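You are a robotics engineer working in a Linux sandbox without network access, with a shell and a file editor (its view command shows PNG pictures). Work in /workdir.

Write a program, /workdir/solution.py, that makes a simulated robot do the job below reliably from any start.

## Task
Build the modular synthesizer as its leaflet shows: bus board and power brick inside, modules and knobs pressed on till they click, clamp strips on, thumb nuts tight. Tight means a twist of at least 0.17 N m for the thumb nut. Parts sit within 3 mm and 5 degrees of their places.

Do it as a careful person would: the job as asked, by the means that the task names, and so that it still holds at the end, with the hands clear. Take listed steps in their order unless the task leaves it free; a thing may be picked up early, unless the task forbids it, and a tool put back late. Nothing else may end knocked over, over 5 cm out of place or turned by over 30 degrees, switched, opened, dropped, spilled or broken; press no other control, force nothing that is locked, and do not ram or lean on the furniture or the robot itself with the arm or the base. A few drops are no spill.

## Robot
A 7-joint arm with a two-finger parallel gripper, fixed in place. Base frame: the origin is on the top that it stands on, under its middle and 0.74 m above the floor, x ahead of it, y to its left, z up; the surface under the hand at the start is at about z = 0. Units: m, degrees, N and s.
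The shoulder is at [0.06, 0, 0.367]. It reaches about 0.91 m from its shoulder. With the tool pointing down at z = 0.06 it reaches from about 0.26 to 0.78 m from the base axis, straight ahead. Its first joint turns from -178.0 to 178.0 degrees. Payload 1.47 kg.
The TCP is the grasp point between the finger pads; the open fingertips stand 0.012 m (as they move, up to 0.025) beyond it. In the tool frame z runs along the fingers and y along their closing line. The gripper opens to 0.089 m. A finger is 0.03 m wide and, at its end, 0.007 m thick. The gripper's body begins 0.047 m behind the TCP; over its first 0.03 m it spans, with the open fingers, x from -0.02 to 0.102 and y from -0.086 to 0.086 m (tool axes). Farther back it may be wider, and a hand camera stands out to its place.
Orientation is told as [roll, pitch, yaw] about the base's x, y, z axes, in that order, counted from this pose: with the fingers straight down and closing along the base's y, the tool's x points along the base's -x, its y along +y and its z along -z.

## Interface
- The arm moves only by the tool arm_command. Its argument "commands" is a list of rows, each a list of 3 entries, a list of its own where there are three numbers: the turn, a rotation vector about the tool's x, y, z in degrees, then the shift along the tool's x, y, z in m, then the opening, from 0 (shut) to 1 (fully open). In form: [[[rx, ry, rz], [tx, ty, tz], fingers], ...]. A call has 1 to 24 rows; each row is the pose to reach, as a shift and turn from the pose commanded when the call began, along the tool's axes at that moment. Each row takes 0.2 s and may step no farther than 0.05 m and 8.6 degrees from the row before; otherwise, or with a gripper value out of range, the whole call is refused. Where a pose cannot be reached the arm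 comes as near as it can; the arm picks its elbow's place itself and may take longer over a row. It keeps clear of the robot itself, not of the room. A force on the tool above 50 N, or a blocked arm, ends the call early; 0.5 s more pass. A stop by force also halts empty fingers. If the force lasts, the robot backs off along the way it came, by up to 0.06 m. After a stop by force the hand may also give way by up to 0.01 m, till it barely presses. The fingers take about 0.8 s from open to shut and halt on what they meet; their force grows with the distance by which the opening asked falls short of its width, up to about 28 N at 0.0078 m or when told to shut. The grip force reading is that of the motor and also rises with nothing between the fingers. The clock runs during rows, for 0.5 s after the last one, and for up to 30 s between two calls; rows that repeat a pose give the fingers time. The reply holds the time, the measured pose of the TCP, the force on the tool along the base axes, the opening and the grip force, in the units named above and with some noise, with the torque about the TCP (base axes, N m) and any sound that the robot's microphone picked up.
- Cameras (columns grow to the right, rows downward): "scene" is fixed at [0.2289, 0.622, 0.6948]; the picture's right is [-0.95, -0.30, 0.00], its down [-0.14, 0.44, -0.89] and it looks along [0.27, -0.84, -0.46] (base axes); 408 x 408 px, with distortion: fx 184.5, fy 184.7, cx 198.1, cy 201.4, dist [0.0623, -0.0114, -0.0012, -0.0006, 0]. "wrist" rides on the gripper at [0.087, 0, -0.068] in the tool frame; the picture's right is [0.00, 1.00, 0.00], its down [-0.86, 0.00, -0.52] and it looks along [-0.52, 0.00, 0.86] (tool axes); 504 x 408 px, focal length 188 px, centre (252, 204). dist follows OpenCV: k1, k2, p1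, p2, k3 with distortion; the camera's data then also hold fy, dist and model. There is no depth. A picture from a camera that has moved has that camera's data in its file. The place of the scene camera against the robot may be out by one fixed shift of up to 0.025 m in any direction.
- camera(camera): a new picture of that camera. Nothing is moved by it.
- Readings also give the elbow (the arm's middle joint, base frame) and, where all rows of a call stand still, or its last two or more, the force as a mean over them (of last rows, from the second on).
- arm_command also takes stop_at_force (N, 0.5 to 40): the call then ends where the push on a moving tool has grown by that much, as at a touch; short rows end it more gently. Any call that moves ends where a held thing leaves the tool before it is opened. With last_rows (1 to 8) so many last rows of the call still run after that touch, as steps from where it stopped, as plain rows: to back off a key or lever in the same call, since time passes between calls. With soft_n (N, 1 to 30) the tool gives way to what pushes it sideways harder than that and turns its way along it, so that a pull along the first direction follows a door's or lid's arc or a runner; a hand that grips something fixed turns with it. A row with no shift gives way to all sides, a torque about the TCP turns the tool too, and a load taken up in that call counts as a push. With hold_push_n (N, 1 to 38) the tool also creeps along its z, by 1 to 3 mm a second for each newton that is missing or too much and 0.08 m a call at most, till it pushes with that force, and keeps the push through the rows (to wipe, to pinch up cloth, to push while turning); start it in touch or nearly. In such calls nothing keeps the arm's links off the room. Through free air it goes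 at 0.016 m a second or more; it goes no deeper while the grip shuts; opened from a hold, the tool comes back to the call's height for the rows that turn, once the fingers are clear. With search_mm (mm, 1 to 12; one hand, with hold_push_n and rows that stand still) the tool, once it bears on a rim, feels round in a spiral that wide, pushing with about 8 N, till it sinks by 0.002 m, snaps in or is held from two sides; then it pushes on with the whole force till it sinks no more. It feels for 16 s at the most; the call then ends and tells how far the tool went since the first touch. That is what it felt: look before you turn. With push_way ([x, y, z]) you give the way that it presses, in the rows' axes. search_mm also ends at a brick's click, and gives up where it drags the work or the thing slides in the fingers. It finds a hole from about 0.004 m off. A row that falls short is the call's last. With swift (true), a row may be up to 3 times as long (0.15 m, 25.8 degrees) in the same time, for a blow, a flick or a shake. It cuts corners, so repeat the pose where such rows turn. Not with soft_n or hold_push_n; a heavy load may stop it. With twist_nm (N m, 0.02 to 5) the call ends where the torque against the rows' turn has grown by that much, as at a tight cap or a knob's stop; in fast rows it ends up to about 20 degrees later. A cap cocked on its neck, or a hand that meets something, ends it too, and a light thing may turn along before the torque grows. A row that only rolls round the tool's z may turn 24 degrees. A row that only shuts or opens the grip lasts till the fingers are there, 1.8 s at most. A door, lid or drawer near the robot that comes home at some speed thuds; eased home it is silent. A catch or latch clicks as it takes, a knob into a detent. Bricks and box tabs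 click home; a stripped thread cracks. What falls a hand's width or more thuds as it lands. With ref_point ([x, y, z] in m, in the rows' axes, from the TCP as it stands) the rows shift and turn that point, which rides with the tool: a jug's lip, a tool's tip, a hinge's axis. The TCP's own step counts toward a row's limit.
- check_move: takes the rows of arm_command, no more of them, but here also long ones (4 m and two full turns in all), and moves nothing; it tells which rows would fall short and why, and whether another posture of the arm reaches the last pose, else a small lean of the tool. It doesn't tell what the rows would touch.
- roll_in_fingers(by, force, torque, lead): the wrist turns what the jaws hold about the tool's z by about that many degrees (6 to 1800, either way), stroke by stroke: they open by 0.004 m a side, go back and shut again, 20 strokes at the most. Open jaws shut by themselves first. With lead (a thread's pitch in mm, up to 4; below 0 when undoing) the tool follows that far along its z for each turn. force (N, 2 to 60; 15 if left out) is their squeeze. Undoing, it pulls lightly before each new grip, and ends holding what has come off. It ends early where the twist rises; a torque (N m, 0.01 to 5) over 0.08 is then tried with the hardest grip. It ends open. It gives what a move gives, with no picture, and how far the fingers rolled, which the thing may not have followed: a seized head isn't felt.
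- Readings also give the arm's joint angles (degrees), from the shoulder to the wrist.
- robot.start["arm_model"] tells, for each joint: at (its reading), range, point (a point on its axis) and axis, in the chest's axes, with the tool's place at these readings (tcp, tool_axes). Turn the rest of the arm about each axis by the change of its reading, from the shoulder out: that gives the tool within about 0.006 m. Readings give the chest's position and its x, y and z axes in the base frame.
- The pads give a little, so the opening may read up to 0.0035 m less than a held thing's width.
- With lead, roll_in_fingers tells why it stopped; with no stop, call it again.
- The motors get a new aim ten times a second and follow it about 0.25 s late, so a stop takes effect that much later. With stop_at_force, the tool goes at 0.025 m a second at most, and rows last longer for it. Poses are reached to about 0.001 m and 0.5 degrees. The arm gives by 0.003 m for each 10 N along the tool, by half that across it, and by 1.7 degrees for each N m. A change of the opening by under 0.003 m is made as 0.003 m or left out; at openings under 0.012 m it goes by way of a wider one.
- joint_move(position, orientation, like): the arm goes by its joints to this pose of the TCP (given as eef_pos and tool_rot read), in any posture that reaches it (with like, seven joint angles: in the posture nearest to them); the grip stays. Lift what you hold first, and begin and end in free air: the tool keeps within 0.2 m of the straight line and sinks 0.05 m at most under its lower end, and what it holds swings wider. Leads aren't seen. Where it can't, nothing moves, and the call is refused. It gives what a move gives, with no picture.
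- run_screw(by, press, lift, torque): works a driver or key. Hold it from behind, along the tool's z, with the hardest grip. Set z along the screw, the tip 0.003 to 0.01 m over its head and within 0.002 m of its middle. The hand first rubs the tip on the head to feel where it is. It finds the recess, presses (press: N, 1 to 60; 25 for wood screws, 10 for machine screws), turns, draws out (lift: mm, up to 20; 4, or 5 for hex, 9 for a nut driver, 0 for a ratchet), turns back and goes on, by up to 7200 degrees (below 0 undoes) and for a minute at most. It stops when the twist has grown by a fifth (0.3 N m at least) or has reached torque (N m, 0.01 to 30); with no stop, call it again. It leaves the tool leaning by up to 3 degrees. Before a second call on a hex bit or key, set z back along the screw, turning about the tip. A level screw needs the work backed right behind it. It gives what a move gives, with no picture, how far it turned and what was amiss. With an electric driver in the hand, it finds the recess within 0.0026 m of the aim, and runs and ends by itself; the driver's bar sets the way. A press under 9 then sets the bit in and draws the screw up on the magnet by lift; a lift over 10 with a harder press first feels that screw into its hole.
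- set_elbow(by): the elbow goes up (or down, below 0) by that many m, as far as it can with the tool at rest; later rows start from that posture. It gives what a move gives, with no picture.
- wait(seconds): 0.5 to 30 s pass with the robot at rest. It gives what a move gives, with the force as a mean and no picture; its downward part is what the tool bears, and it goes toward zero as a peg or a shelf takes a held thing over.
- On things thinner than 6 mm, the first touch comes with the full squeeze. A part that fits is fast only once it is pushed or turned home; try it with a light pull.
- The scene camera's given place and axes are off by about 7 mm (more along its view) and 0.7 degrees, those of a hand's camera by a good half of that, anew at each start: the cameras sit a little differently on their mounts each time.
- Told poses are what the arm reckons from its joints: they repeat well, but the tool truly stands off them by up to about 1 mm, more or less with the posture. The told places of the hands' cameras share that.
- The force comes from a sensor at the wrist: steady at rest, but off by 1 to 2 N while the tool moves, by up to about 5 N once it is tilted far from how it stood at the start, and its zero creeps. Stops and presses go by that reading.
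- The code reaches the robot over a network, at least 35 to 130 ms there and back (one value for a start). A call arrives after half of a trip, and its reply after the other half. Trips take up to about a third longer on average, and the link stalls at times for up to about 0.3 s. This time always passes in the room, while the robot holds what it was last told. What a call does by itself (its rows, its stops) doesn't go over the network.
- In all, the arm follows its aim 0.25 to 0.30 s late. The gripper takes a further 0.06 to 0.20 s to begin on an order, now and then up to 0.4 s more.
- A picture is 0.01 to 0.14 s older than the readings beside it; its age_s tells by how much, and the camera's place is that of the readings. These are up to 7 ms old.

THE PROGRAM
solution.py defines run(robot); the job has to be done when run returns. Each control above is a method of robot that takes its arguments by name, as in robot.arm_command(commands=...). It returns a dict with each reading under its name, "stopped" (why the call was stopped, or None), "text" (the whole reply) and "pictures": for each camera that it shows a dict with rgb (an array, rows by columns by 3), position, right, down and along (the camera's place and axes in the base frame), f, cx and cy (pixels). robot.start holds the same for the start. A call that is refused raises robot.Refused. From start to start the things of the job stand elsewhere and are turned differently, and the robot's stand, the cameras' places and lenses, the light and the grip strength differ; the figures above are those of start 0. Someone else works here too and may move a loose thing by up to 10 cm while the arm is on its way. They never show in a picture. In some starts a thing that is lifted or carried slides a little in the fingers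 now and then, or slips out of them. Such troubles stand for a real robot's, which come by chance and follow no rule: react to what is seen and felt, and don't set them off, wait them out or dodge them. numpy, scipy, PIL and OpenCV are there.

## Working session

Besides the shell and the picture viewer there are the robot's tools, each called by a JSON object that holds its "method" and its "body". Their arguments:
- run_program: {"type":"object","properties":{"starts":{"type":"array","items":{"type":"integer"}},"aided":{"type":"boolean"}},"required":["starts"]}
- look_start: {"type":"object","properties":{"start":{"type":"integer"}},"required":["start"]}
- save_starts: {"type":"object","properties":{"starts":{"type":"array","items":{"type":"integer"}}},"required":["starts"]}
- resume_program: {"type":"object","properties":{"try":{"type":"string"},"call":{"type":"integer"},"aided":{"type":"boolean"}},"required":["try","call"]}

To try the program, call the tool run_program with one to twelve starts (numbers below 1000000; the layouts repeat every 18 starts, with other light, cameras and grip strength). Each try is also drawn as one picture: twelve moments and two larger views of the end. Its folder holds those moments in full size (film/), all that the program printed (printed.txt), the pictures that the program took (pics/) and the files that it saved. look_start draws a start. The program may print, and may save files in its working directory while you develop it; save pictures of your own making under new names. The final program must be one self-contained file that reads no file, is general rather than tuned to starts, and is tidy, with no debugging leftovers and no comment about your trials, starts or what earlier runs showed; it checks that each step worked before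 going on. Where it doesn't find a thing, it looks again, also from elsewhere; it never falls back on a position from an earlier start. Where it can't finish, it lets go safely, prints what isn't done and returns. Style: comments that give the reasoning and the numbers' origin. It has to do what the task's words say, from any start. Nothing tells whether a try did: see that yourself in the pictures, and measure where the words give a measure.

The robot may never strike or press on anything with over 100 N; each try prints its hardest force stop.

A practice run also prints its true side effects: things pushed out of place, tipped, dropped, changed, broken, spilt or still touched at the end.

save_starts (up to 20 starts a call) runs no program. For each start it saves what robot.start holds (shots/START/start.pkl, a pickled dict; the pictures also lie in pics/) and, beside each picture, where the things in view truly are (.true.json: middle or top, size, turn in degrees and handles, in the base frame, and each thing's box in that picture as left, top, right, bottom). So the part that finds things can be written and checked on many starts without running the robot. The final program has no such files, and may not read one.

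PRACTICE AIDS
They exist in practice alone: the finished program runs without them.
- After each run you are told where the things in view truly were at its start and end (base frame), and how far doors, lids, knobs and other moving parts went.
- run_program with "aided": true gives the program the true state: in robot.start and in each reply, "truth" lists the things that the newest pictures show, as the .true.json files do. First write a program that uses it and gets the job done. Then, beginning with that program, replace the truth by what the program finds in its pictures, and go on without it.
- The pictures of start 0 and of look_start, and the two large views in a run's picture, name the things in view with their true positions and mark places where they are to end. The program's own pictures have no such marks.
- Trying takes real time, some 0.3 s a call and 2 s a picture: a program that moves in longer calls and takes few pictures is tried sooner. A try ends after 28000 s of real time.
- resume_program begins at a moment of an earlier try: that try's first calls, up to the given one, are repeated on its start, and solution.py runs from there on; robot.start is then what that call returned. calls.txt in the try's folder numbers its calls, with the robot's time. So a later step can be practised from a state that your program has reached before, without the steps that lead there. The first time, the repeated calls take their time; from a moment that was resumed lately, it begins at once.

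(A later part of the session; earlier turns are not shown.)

```bash
cd /workdir; cat dev/src/50_job.py | head -c 29000
```

```text
# ----------------------------------------------------------------------------------------------
# The job
# ----------------------------------------------------------------------------------------------

STANDOFF = shift(z=-32)     # back along the tool from a grasp: the fingers are above any handle
LEANS = (0, 10, -10, 18, -18, 25, -25, 32, -32, 39, -39, 46, -46, 55, 67, 79, 90)
STEEP_LEANS = (50, 55, 45, 60, -30, -25, 0)     # to turn a fallen part; beyond -32 the camera meets the table
STEEPEST = 62               # at this lean the gripper's body is about to meet the table
RELEASE = 5.0               # how much wider than a part the jaws open to let it go
THREAD_PITCH = 1.0          # of the M6 studs
TWISTS = (0.24, 0.24, 0.22, 0.2)    # N m; the task asks for 0.17, and a weak grip slips not far above that
TRIES = 14                  # a part that lies on its head needs three even if all goes well

# A hold taken with a lean: the tool's pose in the part's frame, and the openings before and after.
Grasp = namedtuple("Grasp", "tool opening width poor")


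def grasp_of(hold, lean, play):
    """A leaning finger leads with one corner: that stays at the hold's depth, and it moves toward
    the middle of the handle as the lean grows."""
    slant = np.radians(lean)
    ahead = turn(z=hold.heading)[:3, 0] * np.cos(slant) * lean / 50
    tips = hold.spot + FINGER_HALF_WIDTH * (abs(np.sin(slant)) * UP + ahead)
    tool = shift(*tips) @ hand(hold.heading, lean) @ shift(z=-tip_reach(hold.width))
    return Grasp(tool, hold.width + play, hold.width, hold.poor)


def set_down(shape, tool, opening):
    """The lie and the pose in which a held thing is left on a table at the origin, so that it or a
    finger just touches. `tool` is told in the thing's frame. A fallen one is turned a step toward
    upright, if the hand can lean that far and leaves it only a short way to drop. A tumbled one is
    turned till the hand leans by 55 degrees; the last 35 it falls by itself."""
    lies, righting = shape.part.lies, shape.righting
    if shape.tilts:
        righting = turn(*max(tilt_of(tool @ DOWN) - 55, 0) * unit(np.cross(UP, tool[:3, 2])))
    for lie, T in [(lies[lies.index(shape) - 1], righting)] * (shape is not shape.part) + [(shape, np.eye(4))]:
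        T = shift(*-apply(T, shape.height / 2 * UP)) @ T
        T = shift(z=-min(lowest(T, shape.bulk), lowest(T @ tool, gripper_blocks(opening)))) @ T
        if lie is shape or lowest(T, shape.bulk) < 8 and tilt_of(T @ tool @ DOWN) < STEEPEST:
            return lie, T


class Builder:
    def __init__(self, robot):
        self.arm = Arm(robot)
        self.scene = Scene(self.arm)
        self.grasp = None       # the grasp on the arm's load

    # -- planning

    def best_of(self, places, tool, opening, least, others=None):
        """Of the places for a part, the one where the hand at `tool` on it has the most room and
        the easiest wrist; None if it has less room than `least` or no reach at each of them."""
        arm, options = self.arm, []
        for place in places:
            T = place @ tool
            room = self.scene.room(T, gripper_blocks(opening), others)
            if room > least and tilt_of(T @ DOWN) < STEEPEST:
                hidden = self.scene.hidden(apply(place, 10 * UP), T @ STANDOFF)
                options.append((abs(arm.kin.roll(T)) / 45 - min(room, 5) + 6 * hidden, place))
        for _, place in sorted(options, key=lambda option: option[0]):
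            if arm.kin.reaches(place @ tool) and arm.kin.reaches(place @ tool @ STANDOFF):
                return place
        return None

    def grasps(self, shape, place, others, turning):
        """Ways to take a thing at this place, best first: its pose as taken, the grasp, and the
        room that is asked for the hand. If `turning`, only those fit to set it down less fallen."""
        def awkward(way):
            lean, hold = way
            return max(abs(lean), round(tilt_of(place @ hand(hold.heading, lean) @ DOWN)) - 5) + hold.poor

        ways = list(product(STEEP_LEANS, shape.holds)) if turning else sorted(product(LEANS, shape.holds), key=awkward)
        for (least, play), (lean, hold) in product(((1.5, 10), (0.3, 6)), ways):
            grasp = grasp_of(hold, lean, play)
            if shape.symmetry and clearance(grasp.tool, gripper_blocks(grasp.opening), np.eye(4), shape.bulk) < 0:
                continue
            if not turning or set_down(shape, grasp.tool, hold.width + RELEASE)[0] is not shape:
                origin = self.best_of([place @ spin for spin in shape.spins()], grasp.tool, grasp.opening, least, others)
                if origin is not None:
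                    yield origin, grasp, least

    def plans(self, thing, seat):
        """Ways to move the thing, best first: its pose as taken, the grasp, and the turn with
        which it goes into the seat. That is None where it has to be set down and taken anew."""
        shape, target = thing.shape, self.scene.seat_pose(seat)
        places = [target @ spin for spin in shape.spins() if shape is seat.shape]
        others = self.scene.besides(thing)
        makeshifts = []
        for turning in [True] * (shape is not seat.shape and not shape.tilts) + [False]:
            for origin, grasp, least in self.grasps(shape, thing.pose, others, turning):
                place = self.best_of(places * (not grasp.poor), grasp.tool, grasp.width + RELEASE, least, others)
                if place is None:
                    makeshifts.append((origin, grasp, None))
                else:
                    yield origin, grasp, inv(target) @ place
        yield from makeshifts

    def slides(self, thing):
        """Ways to slide a thing that leaves the fingers no room to where it does: the tool's pose
        with shut fingertips on the thing's top, and the shift. Where none is sure to help, those
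        come first that tend to roll it upright."""
        scene, shape, others = self.scene, thing.shape, self.scene.besides(thing)
        top = at_height(levelled(thing.pose @ shift(z=shape.height / 2)), -lowest(DOWN @ thing.pose, shape.bulk))
        touches = [top @ turn(z=yaw) @ shift(aside, 0, tip_reach(0)) @ hand(0)
                   for aside in (0, 6, -6, 12, -12) for yaw in range(0, 360, 15)]
        raised = shift(z=3) @ thing.pose
        tightest, makeshifts = min(scene.room(raised, shape.bulk, others) - 1, 0), []
        for heading in (0, 180, 90, 270, 45, 135, 225, 315):
            for distance in range(12, 61, 8):
                way = shift(*distance * (top @ turn(z=heading))[:3, 0])
                free = (T for T in touches if all(scene.room(end, gripper_blocks(0), others) > 1
                                                  and self.arm.kin.reaches(end) for end in (T, way @ T)))
                touch = next(free, None)
                if touch is None or scene.room(way @ raised, shape.bulk, others) < tightest:
                    break
                if any(least > 1 for _, _, least in islice(self.grasps(shape, way @ thing.pose, others, False), 1)):
                    yield touch, way
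                    break
                makeshifts.append((way[:3, 3] @ thing.pose[:3, 2] - distance / 10, touch, way))
        for _, touch, way in sorted(makeshifts, key=lambda makeshift: makeshift[0]):
            yield touch, way

    # -- taking and carrying

    def take(self, thing, origin, grasp):
        arm, scene, shape = self.arm, self.scene, thing.shape
        thing.pose = origin
        arm.opening = grasp.opening
        if not arm.travel(origin @ grasp.tool @ STANDOFF):
            raise Trouble(f"the hand did not get over the {shape.name}")
        # Close to the case the camera may be unable to see it once more.
        found = scene.hidden(thing.centre, arm.tool) > 0.3 or scene.confirm(thing, scene.snap()) and thing.shape is shape
        if not found or gap(thing.pose, origin)[0] > 8 or gap(thing.pose, origin)[1] > 12:
            raise Trouble(f"the {shape.name} is not where it was")
        goal = thing.pose @ grasp.tool
        arm.through([goal @ STANDOFF, goal @ shift(z=-18), goal, goal], (48, 48, 3, 3), stop_at_force=4)
        if gap(arm.tool, goal)[0] < 2.5:
            if arm.stopped:     # closing lengthens the fingers by up to 2 mm
                arm.through([arm.aim @ shift(z=-2)])
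            arm.grip(0)
        if abs(arm.width - grasp.width) > 2.5:
            arm.grip(grasp.opening)
            arm.through([arm.aim @ STANDOFF])
            scene.lose(thing)
            raise Trouble(f"the fingers did not get hold of the {shape.name}")
        # The jaws centre and square the part; how it stands between them is what was seen.
        seen = inv(arm.tool) @ thing.pose @ grasp.tool
        scene.loose.remove(thing)
        self.grasp, arm.load = grasp, Thing(shape, shift(seen[0, 3], 0, seen[2, 3]) @ inv(grasp.tool))
        arm.clicks = 0

    def slide(self, thing, touch, way):
        """The pads grip far better than the bench does, so a light push on its top takes a thing along."""
        arm = self.arm
        arm.opening = 0
        if arm.travel(touch @ STANDOFF) and arm.lower(touch, 12, 15):
            arm.send([arm.aim] * 3, hold_push_n=4)
            arm.through([way @ arm.aim], 3, hold_push_n=4)
            thing.pose = way @ thing.pose
        arm.through([arm.aim @ STANDOFF])
        self.scene.lose(thing)

    def is_fast(self):
        """Tries the load with a light pull: the arm gives by 3 mm at 10 N, and no part weighs 3 N."""
        arm = self.arm
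        arm.through([shift(z=3) @ arm.aim] * 3)
        fast = arm.force[2] < -4.5
        arm.through([shift(z=-3) @ arm.aim])
        return fast

    def check_load(self, before):
        """Notices a load that has left the fingers since the tool was at `before`. The stop comes
        late, so the load is to be looked for some 50 mm back along the way."""
        arm, load = self.arm, self.arm.load
        if arm.width < self.grasp.width - 3:
            arm.load = None
            back = (before - arm.tool)[:2, 3]
            below = shift(*unit(back) * min(norm(back), 50)) @ levelled(arm.tool @ load.pose)
            self.scene.lose(Thing(load.shape.part, at_height(below, self.scene.floor_under(below[:3, 3]))))
            raise Trouble(f"the {load.shape.name} slipped out of the fingers")

    def measure_load(self, view):
        """Finds how the load now stands in the fingers. One picture does not tell a shift along the
        line of sight, so the load is taken to have slid straight down, and a long one to have swung."""
        arm, load = self.arm, self.arm.load
        T = arm.tool @ load.pose
        pivot = levelled(inv(load.pose) @ shift(z=tip_reach(arm.width) - 5) @ DOWN)
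        options = [(fit([view], load.shape, T, (0.5, 0.2, 0.3, 0.2, 0.5, 0.3), 2, pivot), 0.06)]
        slips = ((2, 0.7, 0.03), (2, 8, 0)) if load.shape.radius > 50 else ((0.5, 0.5, 0.03),)
        for sunk, (aside, swing, bonus) in product((0, 4, 8), slips):
            slack = (aside, 0.3, 3, 0.3, swing, 0.5)
            options.append((fit([view], load.shape, shift(z=-sunk) @ T, slack, 4, pivot), bonus))
        # The less a fit assumes, the likelier it is.
        T = max(options, key=lambda option: view.support(load.shape, option[0]) + option[1])[0]
        load.pose = inv(arm.tool) @ T
        return view.behind([(T, load.shape.bulk)])

    def carry(self, place):
        """Carries the load over this place. True if it got there."""
        arm, before = self.arm, self.arm.tool
        arrived = arm.travel(arm.overhead(place @ inv(arm.load.pose)))
        if not arrived:     # empty jaws need a moment to shut
            arm.send([arm.aim] * 4)
        self.check_load(before)
        return arrived

    def aim_at(self, seat, spin):
        """Carries the load over the seat and measures both there. Gives the tool's pose for the seat."""
        arm, scene = self.arm, self.scene
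        for _ in range(6):
            if self.carry(scene.seat_pose(seat, seat.proud) @ spin) and scene.track_case(self.measure_load(scene.snap())):
                goal = scene.seat_pose(seat, seat.proud) @ spin @ inv(arm.load.pose)
                if gap(goal, arm.tool)[1] < 3:
                    return goal
        raise Trouble(f"the {seat.shape.name} could not be brought over its seat")

    def let_go(self):
        """Opens and backs off. Gives the thing as it was left."""
        arm = self.arm
        thing = Thing(arm.load.shape, arm.tool @ arm.load.pose)
        arm.grip(self.grasp.width + RELEASE)
        arm.load = None
        self.scene.lose(thing)
        arm.through([arm.aim @ STANDOFF] * 2)
        return thing

    def put(self, seat, spin):
        """Sets the load into the seat. It is in if it comes to rest well down its guides. A nut or
        knob that stops early bears on the end of its stud or shaft, and is felt onto it. A nut has
        so short a way down its stud that the height alone does not tell, so it is always felt."""
        arm = self.arm
        for attempt in range(4):
            goal = self.aim_at(seat, spin)
            touched = arm.lower(goal, seat.guided + 9, 6)
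            early = arm.tool[2, 3] - goal[2, 3]
            doubtful = seat.shape is NUT or early > 1.5 and (attempt or seat.shape is KNOB)
            if touched and doubtful and early < seat.guided + 5:
                arm.send([arm.aim] * 4, hold_push_n=8, search_mm=4, push_way=(-UP @ arm.aim[:3, :3]).tolist())
            self.check_load(goal)
            if touched and arm.tool[2, 3] - goal[2, 3] < min(seat.guided / 2, 4):
                return self.let_go()
        raise Trouble(f"the {seat.shape.name} does not go into its seat")

    def bare_places(self):
        """Poses for the load on bare spots round the case where it can also be taken up again. A plain
        top is under 0.08 rough, the lines of the mat are under 0.14, and things are mostly over 0.25."""
        arm, scene, shape = self.arm, self.scene, self.arm.load.shape
        tool, opening = inv(arm.load.pose), self.grasp.width + RELEASE
        lie, left = set_down(shape, tool, opening)
        spots = [grounded(scene.bench @ shift(x, y)) for x in range(-260, 301, 40) for y in range(-200, 241, 40)]
        # The hand leans most freely in the middle of the arm's reach.
        spots.sort(key=lambda T: abs(arm.kin.polar(T)[0] - 470) + gap(T, arm.tool)[0])
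        for (least, most), spot in product(((0, 0.08), (0.08, 0.14), (0.14, 0.25)), spots):
            turned = [spot @ turn(z=yaw) for yaw in range(0, 360, 90 if shape.radius > 30 else 45)]
            places = [shift(z=0.5) @ T @ left for T in turned
                      if least <= scene.roughness(T, lie) < most and any(self.grasps(lie, T, None, lie is not lie.part))]
            place = self.best_of(places, tool, opening, 0)
            if place is not None:
                yield place

    def park(self):
        """Sets the load down where it can be taken anew. An early touch shows that a spot is taken,
        unless it comes as early at the next spot: then the load hangs lower than was thought."""
        arm, expected = self.arm, 0
        for place in islice(self.bare_places(), 4):
            goal = place @ inv(arm.load.pose)
            if self.carry(place):
                arm.lower(goal, 15 + 25 * (arm.load.shape is not arm.load.shape.part), 5)
                self.check_load(goal)
                early = arm.tool[2, 3] - goal[2, 3]
                if early < 7 or abs(early - expected) < 3:
                    return self.let_go()
                expected = early
        raise Trouble("there is no free spot")

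    # -- taking a part home

    def upright_over(self, place, tool, opening):
        places = [levelled(place) @ turn(z=yaw) for yaw in range(0, 360, 15)]
        place = self.best_of(places, tool, opening, -np.inf)
        if place is None:       # the reach is judged with a margin, so the arm may get there all the same
            place = min(places, key=lambda T: abs(self.arm.kin.roll(T @ tool)))
        return place @ tool

    def press(self, seat):
        """Pushes on the part's top with shut fingertips, harder and harder till it clicks; held by
        its sides it would slip first."""
        arm, scene = self.arm, self.scene
        if arm.clicks:      # it has gone home already
            return
        top = scene.seat_pose(seat, seat.proud + seat.shape.height)
        goal = self.upright_over(top, shift(z=tip_reach(0)) @ hand(0), 0)
        if gap(at_height(goal, arm.aim[2, 3]), arm.aim)[0] < 3 and tilt_of(arm.aim @ DOWN) < 1.5:
            goal = shift(*goal[:3, 3]) @ pose(levelled(arm.aim @ DOWN)[:3, :3]) @ DOWN
        else:
            arm.travel(shift(z=15) @ goal)
        arm.grip(0)
        if not arm.lower(goal, 5, 4) or arm.tool[2, 3] > goal[2, 3] + 3:
            arm.through([shift(z=25) @ arm.aim])
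            raise Trouble(f"the {seat.shape.name} does not stand at the height of its seat")
        for force in (15, 23, 30, 38):
            if not arm.clicks:
                arm.send([arm.aim] * 7, hold_push_n=force)
        for _ in range(3):      # each mm adds 3.3 N, and push fits take up to 45 N
            if not arm.clicks and not arm.stopped:
                arm.send([shift(z=-1) @ arm.aim] * 3)
        arm.through([shift(z=40) @ arm.aim])
        if not arm.clicks:
            raise Trouble(f"the {seat.shape.name} did not click")

    def straddle(self, seat, grasp):
        """Brings the open, upright hand down round a nut on its stud."""
        arm, scene = self.arm, self.scene
        arm.opening = grasp.opening
        for _ in range(3):
            goal = self.upright_over(scene.seat_pose(seat), grasp.tool, grasp.opening)
            on_case = inv(scene.case.pose) @ goal
            if arm.travel(goal @ STANDOFF) and scene.track_case(scene.snap()):
                goal = scene.case.pose @ on_case
                if arm.through([goal @ STANDOFF, goal, goal], stop_at_force=4):
                    return
                arm.through([arm.aim @ STANDOFF])
        raise Trouble("the fingers did not get down to the nut")

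    def tighten(self, seat):
        """Spins the nut down its six turns of thread, half a turn at a time, and twists it tight.
        Plain rows keep to the stud's axis more closely than roll_in_fingers, which is therefore left
        only the last twist. With its tips 6 mm over the strip the hand holds the nut's head all the way."""
        arm, scene = self.arm, self.scene
        grasp = grasp_of(Hold((0, 0, 6), 0, 24), 0, 8)
        for twist in TWISTS:
            self.straddle(seat, grasp)
            arm.roll(-88, grasp.opening)
            for _ in range(14):
                if not (arm.roll(176, 0, twist_nm=0.1) and arm.roll(-176, grasp.opening)):
                    break
            reply = arm.call("roll_in_fingers", by=540, torque=twist, lead=THREAD_PITCH)
            arm.grip(grasp.opening)
            arm.through([arm.aim @ STANDOFF] * 2)
            if "torque" in str(reply["stopped"]):
                break
        else:
            raise Trouble("the nut does not come tight")
        if not scene.sits(seat, scene.snap()):
            raise Trouble("the nut is tight but not down on the strip")

    # -- the whole

    def bring(self, seat, choice):
        """Gets a part into the seat, by another plan for each choice. Gives the thing as it was
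        left there, or None if it first had to be moved to where it can be taken to suit the seat."""
        arm, scene = self.arm, self.scene
        place = scene.seat_pose(seat)
        thing = scene.locate(seat.shape, place[:3, 3])
        plans = list(islice(self.plans(thing, seat), choice + 1))
        if not plans:
            slides = list(islice(self.slides(thing), choice + 1))
            if not slides:
                raise Trouble(f"there is no way to take the {seat.shape.name}")
            self.slide(thing, *slides[-1])
            return None
        origin, grasp, spin = plans[-1]
        self.take(thing, origin, grasp)
        seated = any(gap(thing.pose, scene.seat_pose(other))[0] < other.proud + 5 for other in SEATS if other.shape is thing.shape)
        if seat.finish and seated and self.is_fast():
            left = self.let_go()
            if gap(thing.pose, place)[0] > seat.proud + 5:
                left.view = thing.view
                scene.visits += [left.centre] * TRIES
                raise Trouble(f"the {seat.shape.name} that was taken is fast in another seat")
            arm.clicks += 1
            return left
        if spin is None:
            self.park()
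            return None
        left = self.put(seat, spin)
        if not scene.sits(seat, scene.snap(), seat.proud):
            raise Trouble(f"the {seat.shape.name} is not seen in its seat")
        return left

    def finish(self, seat, thing):
        scene = self.scene
        scene.loose.remove(thing)       # the hand is to go for it, not to keep clear of it
        try:
            if seat.finish:
                getattr(self, seat.finish)(seat)
        except Trouble:
            scene.lose(thing)
            raise
        scene.set_built(scene.built + [seat])

    def install(self, seat):
        """Fills one seat. After any trouble it starts over from what the camera shows."""
        troubles = 0
        for _ in range(TRIES):
            try:
                if self.arm.load:
                    self.park()
                thing = self.bring(seat, troubles // 2)
                if thing:
                    self.finish(seat, thing)
                    return
            except Trouble as trouble:
                troubles += 1
                print(f"Once more: {trouble}.")
        raise Trouble(f"the {seat.shape.name} could not be fitted")

    def review(self, seats):
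        """Looks the case over, and counts as loose again what is no longer in its seat."""
        scene = self.scene
        view = scene.look(scene.case.centre, 190, yaw_of(scene.case.pose))
        for seat in seats:
            if seat in scene.built and not scene.sits(seat, view):
                scene.set_built([other for other in scene.built if other is not seat])
                scene.lose(Thing(seat.shape, scene.seat_pose(seat)))

    def build(self):
        scene = self.scene
        scene.find_case()
        scene.survey(list(dict.fromkeys(seat.shape for seat in SEATS)), NEAR_BY)
        for step in STEPS:
            for _ in range(3):
                for seat in step:
                    if seat not in scene.built:
                        self.install(seat)
                self.review(step)
                if all(seat in scene.built for seat in step):
                    break
            else:
                raise Trouble("a part does not stay in its seat")

    def retire(self):
        """Sets down what is still held and takes the hand clear."""
        arm = self.arm
        if arm.load:
            with suppress(Trouble):
                self.park()
        if arm.load:
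            arm.lower(shift(z=-lowest(arm.aim @ arm.load.pose, arm.load.shape.bulk)) @ arm.aim, TRAVEL_HEIGHT, 4)
            self.let_go()
        arm.through([arm.overhead(arm.aim, 2 * TRAVEL_HEIGHT)])


def run(robot):
    builder = Builder(robot)
    for action in (builder.build, builder.retire):
        try:
            action()
        except Trouble as trouble:
            print(f"Stopped: {trouble}.")
    left = [seat.shape.name for seat in SEATS if seat not in builder.scene.built]
    print("Not fitted: " + ", ".join(left) if left else "The synthesizer is built.")
```

```bash
cd /workdir; cat dev/src/30_vision.py
```

```text
# ----------------------------------------------------------------------------------------------
# Seeing: wire models of the things are matched to the edges in the hand camera's pictures
# ----------------------------------------------------------------------------------------------

# What changes on stepping over an edge into a thing, as weights on relative red, green and blue.
# Weights that sum to zero see a hue and are blind to shadows.
ANY = (0, 0, 0)
BRIGHTER = (0.58, 0.58, 0.58)
DARKER = (-0.58, -0.58, -0.58)
GREENER = (-2.0, 2.4, -0.4)
GOLDEN = (1.05, 0.75, -1.8)
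GOLD_ON_BLACK = (1.2, 0.4, -0.4)
BLACK_ON_GREEN = (0.3, -1.4, 0.0)

SEEN = 0.45     # least support of a thing that is there: about half of its edges are plain to see
LIKELY, SURE = 0.6, 0.7      # supports that chance likenesses seldom and hardly ever reach

# Middle and half width of the hue in degrees, then the least and most saturation.
COLOURS = {"red": (0, 16, 0.22, 1), "yellow": (43, 21, 0.42, 1), "blue": (221, 18, 0.33, 1),
           "green": (135, 38, 0.27, 1), "brass": (42, 20, 0.42, 1), "walnut": (15, 24, 0.2, 0.75),
           "grey": (0, 180, 0, 0.3), "black": (0, 180, 0, 0.45)}


def has_colour(rgb, name):
    hue, width, least, most = COLOURS[name]
    hsv = cv2.cvtColor(rgb.reshape(-1, 1, 3), cv2.COLOR_RGB2HSV).reshape(rgb.shape)
    return (np.abs(wrap(hsv[..., 0] - hue)) <= width) & (hsv[..., 1] >= least) & (hsv[..., 1] <= most)


class Shape:
    """Wire model of a thing, with its origin under its middle.

    Every edge sample is a row of seven vectors: its place, the edge's direction, the way into
    the thing, the colour key, the normals of the two faces that meet there, and a last one whose
    first entry says that the edge shows only where it is part of the outline."""

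    def __init__(self, name, top, symmetry):
        self.name = name
        self.top = top              # height of the face that is searched for
        self.symmetry = symmetry    # the turn after which it looks the same; 0 if round
        self.samples = np.zeros((0, 7, 3))
        self.marks = np.zeros((0, 2, 3))        # places of print, and the step from each to plain ground
        self.blocks, self.solids = [], []       # both are in the hand's way, but only blocks hide edges
        self.barrels, self.paints = [], []
        self.holds = []
        self.levels = (2.0,)        # heights at which it may be lying: table and tray floor are 0 and 4
        self.tilts = []             # for a tumbled part: the turns in which it is searched for
        self.guesses = []           # turns about its middle by which a first sighting may be wrong
        self.part = self            # the upright shape of the same part
        self.lies = [self]          # the shapes of all the ways in which the part may come to lie
        self.righting = None        # for a fallen part: the turn that brings it to the lie before
        self.proof = SEEN           # the support that it takes to believe in it

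    @property
    def bulk(self):
        return np.array(self.blocks + self.solids)

    @property
    def height(self):
        return self.bulk[:, 1, 2].max()

    @property
    def radius(self):
        return np.abs(self.bulk[:, :, :2]).max()

    def spins(self):
        """The turns about its axis that leave it looking the same."""
        return [turn(z=angle) for angle in range(0, 360, self.symmetry or 15)]

    def joined(self, parts):
        """This shape with others set on it, each at a place and not turned."""
        whole = Shape(self.name, self.top, self.symmetry)
        whole.levels = self.levels
        for part, place in [(self, np.zeros(3))] + parts:
            whole.samples = np.concatenate([whole.samples, part.samples + np.eye(7)[:, :1] * place])
            whole.marks = np.concatenate([whole.marks, part.marks + np.eye(2)[:, :1] * place])
            whole.blocks += [block + place for block in part.blocks]
            whole.solids += [solid + place for solid in part.solids]
        whole.paints = self.paints
        return whole

    def laid(self, how, top, symmetry):
        """A shape made of barrels, turned by `how` through right angles and put on the ground."""
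        shape = Shape(self.name, top, symmetry)
        how = shift(*-apply(how, self.height / 2 * UP)) @ how
        how = shift(z=-lowest(how, self.bulk)) @ how
        shape.samples = np.concatenate([self.samples[:, :6] @ how[:3, :3].T, self.samples[:, 6:]], 1)
        shape.samples[:, 0] += how[:3, 3]
        shape.samples[:, 3] = self.samples[:, 3]
        shape.solids = [np.sort(apply(how, solid), 0) for solid in self.solids]
        shape.barrels = [(how, *barrel[1:]) for barrel in self.barrels]
        shape.paints = [(colour, apply(how, spots)) for colour, spots in self.paints]
        return shape

    def may_lie_as(self, fallen, righting=None):
        """A fallen part shows little more than an outline, and so needs better proof."""
        fallen.part, fallen.levels, fallen.righting, fallen.proof = self, self.levels, righting, self.proof + 0.15
        self.lies.append(fallen)

    def _add(self, place, along, inward, key, face, other, outline=False):
        rows = np.broadcast_arrays(place, along, inward, key, face, other, (outline, 0, 0))
        self.samples = np.concatenate([self.samples, np.stack(rows, 1)])

    def edge(self, a, b, inward, key=ANY, face=UP, other=UP, outline=False, spacing=4.0):
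        a, b = np.array(a, float), np.array(b, float)
        count = np.clip(round(norm(b - a) / spacing), 2, 18)    # or long edges would drown the details
        s = np.linspace(1.5, norm(b - a) - 1.5, count)[:, None]
        self._add(a + s * unit(b - a), unit(b - a), inward, key, face, other, outline)

    def rectangle(self, x, y, z, key=ANY, face=UP, **style):
        (x0, y0, _), (x1, y1, _) = box(x, y, 0)
        corners = np.array([(x0, y0, z), (x1, y0, z), (x1, y1, z), (x0, y1, z)])
        for a, b in zip(corners, np.roll(corners, -1, 0)):
            inward = np.cross(UP, unit(b - a))
            self.edge(a, b, inward + 0.5 * (UP - face), key, face, -inward, **style)

    def cuboid(self, x, y, z, key, spacing=4.0):
        """A block that shows only by its outline."""
        (x0, y0, z0), (x1, y1, z1) = block = box(x, y, z)
        self.blocks.append(block)
        self.rectangle(x, y, z1, key, outline=True, spacing=spacing)
        self.rectangle(x, y, z0, key, -UP, outline=True, spacing=spacing)
        for px, sx in ((x0, -1), (x1, 1)):
            for py, sy in ((y0, -1), (y1, 1)):
                self.edge((px, py, z0), (px, py, z1), (-sx, -sy, 0), key, (sx, 0, 0), (0, sy, 0), True, spacing)

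    def ring(self, x, y, z, radius, key=ANY, face=UP, rim=False, count=12):
        """A circle on a face, or a barrel's rim."""
        angle = np.arange(count) * 2 * np.pi / count
        out = np.stack([np.cos(angle), np.sin(angle), 0 * angle], 1)
        self._add((x, y, z) + radius * out, np.cross(UP, out), -out - rim * face, key, face, out if rim else face, rim)

    def barrel(self, radius, low, high, key):
        """An upright cylinder that shows only by its outline."""
        self.barrels.append((np.eye(4), radius, low, high, key))
        self.solids.append(box(radius, radius, (low, high)))
        self.ring(0, 0, low, radius, key, -UP, True, round(2 * radius))
        self.ring(0, 0, high, radius, key, UP, True, round(2 * radius))

    def paint(self, colour, xs, ys, z):
        self.paints.append((colour, np.array([(x, y, z) for x in xs for y in ys], float)))

    def mark(self, xs, ys, z, step):
        self.marks = np.concatenate([self.marks, [((x, y, z), step) for x in xs for y in ys]])

    def bare(self, spots, eye):
        """The spots of paint that the eye can judge: not hidden, nor seen so flat that they mirror."""
        return spots[~blocked(eye, spots + 0.5 * UP, self.blocks) & (unit(eye - spots)[:, 2] > 0.45)]

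    def seen_from(self, eye):
        """The edge samples that an eye at this place, in the thing's frame, can see."""
        rows = self.samples
        facing = (rows[:, 4:6] * (eye - rows[:, :1])).sum(2) > 0
        rows = rows[np.where(rows[:, 6, 0] > 0, facing[:, 0] != facing[:, 1], facing.any(1))]
        rows = rows[~blocked(eye, rows[:, 0], [b + [[0.4], [-0.4]] for b in self.blocks]), :4]
        for frame, radius, low, high, key in self.barrels:
            x, y, z = apply(inv(frame), eye)
            if np.hypot(x, y) > 0.3 * abs(z) + radius:      # else its sides are a mere pixel or two long
                for angle in np.arctan2(y, x) + np.array([-1, 1]) * np.arccos(radius / np.hypot(x, y)):
                    out, axis = frame[:3, :3] @ (np.cos(angle), np.sin(angle), 0), frame[:3, 2]
                    rows = np.concatenate([rows, [[frame[:3, 3] + radius * out + s * axis, axis, -out, key]
                                                  for s in np.arange(low + 2, high - 1, 3)]])
        for frame, radius, low, high, _ in self.barrels[:-1]:       # each may hide the ones after it
            rays = apply(inv(frame), rows[:, 0] + np.arange(1, 16)[:, None, None] * unit(eye - rows[:, 0]))
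            inside = (norm(rays[..., :2]) < radius - 0.4) & (np.abs(rays[..., 2] * 2 - low - high) < high - low - 0.8)
            rows = rows[~inside.any(0)]
        return rows


class Camera:
    """How the hand camera truly sits against its told pose; found by calibration."""

    def __init__(self):
        self.error = np.eye(4)


class View:
    """One picture of the hand camera, with the tool's pose and opening at that moment."""

    def __init__(self, picture, camera, tool, width):
        self.image = np.asarray(picture["rgb"], np.float32)
        self.camera = camera
        axes = np.array([picture[name] for name in ("right", "down", "along")]).T
        self.told = pose(Rotation.from_matrix(axes).as_matrix(), np.array(picture["position"]) / MM)
        self.focal = picture["f"]
        self.centre = np.array([picture["cx"], picture["cy"]]) - 0.5    # pixel 0 spans 0 to 1
        self.cover = [(tool, gripper_blocks(width)[:-1])]     # poses and blocks that hide part of the view

    @property
    def pose(self):
        return self.told @ self.camera.error

    def behind(self, cover):
        """The same view with more of it hidden."""
        view = copy(self)
        view.cover = self.cover + cover
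        return view

    def project(self, points, T=np.eye(4)):
        q = apply(inv(self.pose) @ T, points)
        return self.centre + self.focal * q[..., :2] / np.maximum(q[..., 2:], 1.0)

    def sample(self, pixels):
        grid = pixels.reshape(len(pixels), -1, 2).astype(np.float32)
        colours = cv2.remap(self.image, grid, None, cv2.INTER_CUBIC, borderMode=cv2.BORDER_REPLICATE)
        return np.clip(colours, 0, 255).reshape(pixels.shape[:-1] + (3,))

    def shows(self, points, T=np.eye(4)):
        """Which points are inside the picture and not behind the gripper or other cover."""
        pixels = self.project(points, T)
        seen = ((pixels > 3) & (pixels < np.array(self.image.shape[1::-1]) - 4)).all(1)
        for frame, blocks in self.cover:
            eye = apply(inv(frame), self.pose[:3, 3])
            seen[seen] = ~blocked(eye, apply(inv(frame) @ T, points[seen]), blocks)
        return seen

    def edges(self, shape, T, reach):
        """Looks for each visible model edge within `reach` pixels along its normal. Gives the
        model points, their normals in the picture, the pixels found and how clear each edge is."""
        rows = shape.seen_from(apply(inv(T), self.pose[:3, 3]))
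        rows = rows[self.shows(rows[:, 0], T)]
        if not len(rows):
            return np.zeros((0, 3)), np.zeros((0, 2)), np.zeros((0, 2)), np.zeros(0)
        points, keys = rows[:, 0], rows[:, 3]
        pixels = self.project(points, T)
        along = unit(self.project(points + rows[:, 1], T) - pixels)
        normal = along[:, ::-1] * (1, -1)
        normal *= np.sign(((self.project(points + rows[:, 2], T) - pixels) * normal).sum(1))[:, None]
        s = np.arange(-np.ceil(2 * reach) - 3, np.ceil(2 * reach) + 4) / 2
        lines = pixels[:, None] + s[:, None] * normal[:, None]
        profile = sum(self.sample(lines + k * along[:, None]) for k in (-1.2, 0, 1.2)) / 3
        # Dividing by the local colour makes an edge in shadow count as much as one in the light;
        # the 15 grey levels keep the grain of black surfaces from counting.
        slope = (profile[:, 3:] - profile[:, :-3]) / (profile.mean(1, keepdims=True) + 15)
        s = (s[3:] + s[:-3]) / 2
        strength = np.where(keys.any(1)[:, None], (slope * keys[:, None]).sum(2), norm(slope))
        left, mid, right = strength[:, :-2], strength[:, 1:-1], strength[:, 2:]
        peak = np.where((mid >= left) & (mid > right), np.maximum(mid, 0), 0)
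        best = (np.sqrt(peak) * np.exp(-(s[1:-1] / reach) ** 2)).argmax(1)
        pick = np.arange(len(best)), best
        bend = np.maximum(2 * mid[pick] - left[pick] - right[pick], 1e-6)
        offset = s[1:-1][best] + 0.25 * np.clip((right[pick] - left[pick]) / bend, -1, 1)
        clear = peak[pick] ** 2 / (peak[pick] ** 2 + 0.1 ** 2)
        return points, normal, pixels + offset[:, None] * normal, clear

    def support(self, shape, T):
        """From 0 to 1: how well the picture bears out the shape at this pose."""
        points, normal, found, clear = self.edges(shape, T, 2.0)
        eye = apply(inv(T), self.pose[:3, 3])
        if len(points) < 12 or unit(eye)[2] < 0.4 and not (shape.barrels or shape.tilts):
            return 0.0      # a flat thing seen edge on is a mere line
        match = clear * np.exp(-(norm(found - self.project(points, T)) / 1.1) ** 4)
        # Edges of both main directions must match, or any straight rim would pass for a long thing.
        weights = (normal @ np.linalg.eigh(normal.T @ normal)[1]) ** 2 + 0.02
        score = np.sqrt(np.prod(match @ weights / weights.sum(0)))
        for colour, spots in shape.paints:
            spots = shape.bare(spots[self.shows(spots, T)], eye)
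            if len(spots):
                score *= min(1.0, has_colour(self.sample(self.project(spots, T)), colour).mean() / 0.6)
        return score

    def ink(self, shape, T):
        """How much the shape's marks stand out from the ground beside them."""
        places, steps = shape.marks[:, 0], shape.marks[:, 1]
        eye = apply(inv(T), self.pose[:3, 3])
        seen = np.ones(len(places), bool)
        for k in (-1, 0, 1):
            seen &= self.shows(places + k * steps, T) & ~blocked(eye, places + k * steps + 0.5 * UP, shape.bulk)
        if not seen.any():
            return 0.0
        before, on, after = (self.sample(self.project((places + k * steps)[seen], T)) for k in (-1, 0, 1))
        # The lesser of the two differences ignores the border of a shadow.
        return np.mean(np.minimum(norm(on - before), norm(on - after)) / (norm(on) + 25))

    def plan(self, T, half, step):
        """The plane z = 0 of the frame T as if seen square on, and which of it is in sight."""
        x, y = (np.arange(-round(h / step), round(h / step) + 1) * step for h in half)
        points = np.stack(np.broadcast_arrays(x[None], y[:, None], 0.0), 2)
        coarse = points[::3, ::3]
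        seen = self.shows(coarse.reshape(-1, 3), T).reshape(coarse.shape[:2]).astype(np.float32)
        seen = cv2.resize(seen, points.shape[1::-1]) > 0.99
        return self.sample(self.project(points, T)), seen, points


def fit(views, shape, T, slack, reach=3.0, pivot=np.eye(4), camera=None):
    """Refines the pose T to match the edges in all views. `slack` holds how far it may be off along
    and about the axes of the pivot, a pose on the thing. With a camera, its error is fitted too.

    Blur and shine make a thing look up to half a pixel larger or smaller, which for a nut or knob
    would mean 5 mm in distance. So these may be magnified by about that much in each view."""
    slack = np.r_[slack, (6, 6, 6, 0.7, 0.7, 0.7) if camera else (), [0.5 if shape.barrels else 0.001] * len(views)]
    probes = np.eye(6) * 0.01
    change = np.zeros(len(slack))
    for span in np.r_[np.geomspace(reach, 1.5, 4 + int(reach)), 1.5, 1.5]:
        matches = [(view, *view.edges(shape, T, span)) for view in views]
        rows, misses, weights = [], [], []
        for own, (view, points, normal, found, clear) in zip(np.eye(len(views)), matches):
            pixels, whole = view.project(points, T), view.project(shape.samples[:, 0], T)
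            zoom = ((pixels - whole.mean(0)) * normal).sum(1) / max(norm(whole.std(0)), 1)
            frames = [T @ pivot @ nudge(probe) @ inv(pivot) for probe in probes]
            if camera:
                frames += [view.pose @ nudge(-probe) @ inv(view.pose) @ T for probe in probes]
            moves = [((view.project(points, F) - pixels) * normal).sum(1) / 0.01 for F in frames]
            rows.append(np.c_[np.transpose(moves), np.outer(zoom, own)])
            misses.append(((found - pixels) * normal).sum(1))
            weights.append(clear)
        J, miss, clear = np.concatenate(rows), np.concatenate(misses), np.concatenate(weights)
        step = np.zeros(len(slack))
        for scale in span * np.array([0.8, 0.5, 0.35]):
            weight = clear / (1 + ((miss - J @ step) / scale) ** 2) / scale ** 2
            step = np.linalg.solve(J.T * weight @ J + np.diag(slack ** -2.0),
                                   J.T @ (weight * miss) - change / slack ** 2)
        change[:-len(views)] += step[:-len(views)]
        T = T @ pivot @ nudge(step[:6]) @ inv(pivot)
        if camera:
            camera.error = camera.error @ nudge(step[6:12])
    return T


def pattern(shape, T, eye, level):
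    """The edges of a thing at T as the eye sees them on this level, told in complex numbers: their
    places, their normals and their colour keys, and the spots of each paint. Of a thing that lies
    flat only the upper edges are taken, which look the same from anywhere."""
    eye = eye if shape.tilts else apply(T, 1e5 * UP + (1, 2, 0))

    def mapped(points):
        rays = apply(T, points) - eye
        return (eye + rays * (level - eye[2]) / rays[:, 2:] - T[:3, 3])[:, :2] @ (1, 1j)

    rows = shape.seen_from(apply(inv(T), eye))
    if not shape.tilts:
        rows = rows[(np.abs(rows[:, 0, 2] - shape.top) < (13 if shape.barrels else 2.5)) & (np.abs(rows[:, 1, 2]) < 0.8)]
    places = mapped(rows[:, 0])
    normals = 1j * (mapped(rows[:, 0] + rows[:, 1]) - places)
    normals *= np.sign(((mapped(rows[:, 0] + rows[:, 2]) - places) * normals.conj()).real)
    paints = [mapped(shape.bare(spots, apply(inv(T), eye))) for _, spots in shape.paints]
    return places, normals, rows[:, 3], paints


def sightings(view, shape, centre, radius, ground, count):
    """Poses near `centre` at which the shape might rest on the height `ground`, best first.

    The picture is mapped on the level of the shape's upper edges. There those edges are a rigid
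    pattern, so all places are tried at once by correlation, for one turn after the other."""
    level, size = ground + shape.top, norm(shape.samples[:, 0, :2]).max()
    step = max((view.pose[2, 3] - level) / view.focal, size / 60, radius / 160)
    border, middle = int((size + 40 * bool(shape.tilts)) / step) + 2, int(radius / step)
    image, seen, grid = view.plan(shift(centre[0], centre[1], level), [(border + middle) * step] * 2, step)
    smooth = cv2.GaussianBlur(image, (0, 0), 0.7)
    scale = seen[..., None] / (cv2.GaussianBlur(image, (0, 0), 2.5) + 15)
    slope = (cv2.Sobel(smooth, -1, 1, 0) + 1j * cv2.Sobel(smooth, -1, 0, 1)) * scale / 4
    # Gradients are complex numbers. Squared, they no longer tell which side is the brighter.
    # For each colour key there are 16 maps: how clear an edge is at each of 16 bearings.
    maps = {}
    for key in set(map(tuple, shape.samples[:, 3])):
        field = slope @ key if any(key) else (slope ** 2).sum(2)
        field = field / (np.abs(field) + (0.12 if any(key) else 0.12 ** 2))
        maps[key] = [cv2.GaussianBlur(np.maximum((field * bearing).real, 0).astype(np.float32), (0, 0), 0.8)
                     for bearing in np.exp(-2j * np.pi * np.arange(16) / 16)]
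    masks = [(has_colour(smooth, colour) & seen).astype(np.float32) for colour, _ in shape.paints]
    grid = grid[border:-border, border:-border]

    def mean_over(layers, places):
        corners = np.round([places.imag / step, places.real / step]).astype(int).clip(-border, border) + border
        total = np.zeros(grid.shape[:2], np.float32)
        for layer, row, column in zip(layers, *corners):
            total += layer[row:row + len(total), column:column + len(total)]
        return total / len(places)

    found = []
    for tilt in shape.tilts or [np.eye(4)]:
        rest = shift(centre[0], centre[1], ground - lowest(tilt, shape.bulk))
        best, best_yaw = np.zeros(grid.shape[:2]), np.zeros(grid.shape[:2])
        for yaw in np.arange(0, 180, np.degrees(2.2 * step / size)) if shape.symmetry else [0]:
            places, normals, keys, paints = pattern(shape, rest @ turn(z=yaw) @ tilt, view.pose[:3, 3], level)
            score = 1.0
            for mask, spots in zip(masks, paints):
                score = score * (np.minimum(1, mean_over([mask] * len(spots), spots) / 0.6) if len(spots) else 1)
            if np.max(score) > 0.5:
                bearings = np.round(np.angle(normals ** np.where(keys.any(1), 1, 2)) * 8 / np.pi).astype(int) % 16
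                score = score * mean_over([maps[tuple(key)][k] for key, k in zip(keys, bearings)], places)
                best_yaw[score > best] = yaw
                best = np.maximum(best, score)
        best[norm(grid) > radius] = 0
        for _ in range(count):
            at = np.unravel_index(best.argmax(), best.shape)
            if best[at] > 0.15:
                found.append((best[at], shift(*grid[at][:2]) @ rest @ turn(z=best_yaw[at]) @ tilt))
            offsets = np.abs((grid - grid[at]) @ turn(z=best_yaw[at])[:3, :2])
            best[(offsets < 0.5 * shape.bulk[:, 1, :2].max(0) + 10).all(2)] = 0
    return [T for _, T in sorted(found, key=lambda item: -item[0])[:count + len(shape.tilts)]]


def support(views, shape, T):
    return min(view.support(shape, T) for view in views)


def settle(views, shape, T, reach=4.0):
    """The pose near T that suits the views best, and its support. A thing is taken to lie flat
    unless a tilted pose does clearly better, as a small tilt is easily read into the grain."""
    yaw = 15 if shape.symmetry else 0.01
    middle = shift(z=shape.top)

    def best(starts, slack):
        return max((fit(views, shape, start, slack, reach, middle) for start in starts),
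                   key=lambda found: support(views, shape, found))

    guesses = [np.eye(4)] + shape.guesses + shape.tilts * (len(views) > 1)
    starts = [levelled(T @ middle) @ guess @ inv(middle) for guess in guesses]
    flat = best([start for start in starts if tilt_of(start) < 1], (10, 10, 5, 0.01, 0.01, yaw))
    T = best([T if tilt_of(T) > 1 else flat] + [start for start in starts if tilt_of(start) > 1], (10, 10, 10, 15, 15, yaw))
    gain = support(views, shape, T) - support(views, shape, flat)
    if gain < 0.05 or shape.barrels and (gain < 0.12 or tilt_of(T) < 15):
        T = flat
    if len(shape.marks):    # it looks alike both ways round but for its marks
        T = max((T, T @ turn(z=180)), key=lambda way: sum(view.ink(shape, way) for view in views))
    return T, support(views, shape, T)


def overlap(shape_a, A, shape_b, B):
    """Whether two things would fill the same space if they stood at the same height."""
    return clearance(grounded(A), shape_a.bulk, grounded(B), shape_b.bulk) < -1.5


def detect(view, shape, centre, radius, count, levels=None):
    """Where the view shows things of this shape round the centre: (pose, support), best first."""
    found = []
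    tries = [settle([view], shape, T) for level in levels or shape.levels
             for T in sightings(view, shape, centre, radius, level, count)]
    for T, score in sorted(tries, key=lambda item: -item[1]):
        whole = view.shows(shape.samples[:, 0], T).mean() > 0.75    # a few edges fit almost anywhere
        if score > shape.proof and whole and not any(overlap(shape, T, shape, other) for other, _ in found):
            found.append((T, score))
    return found
```

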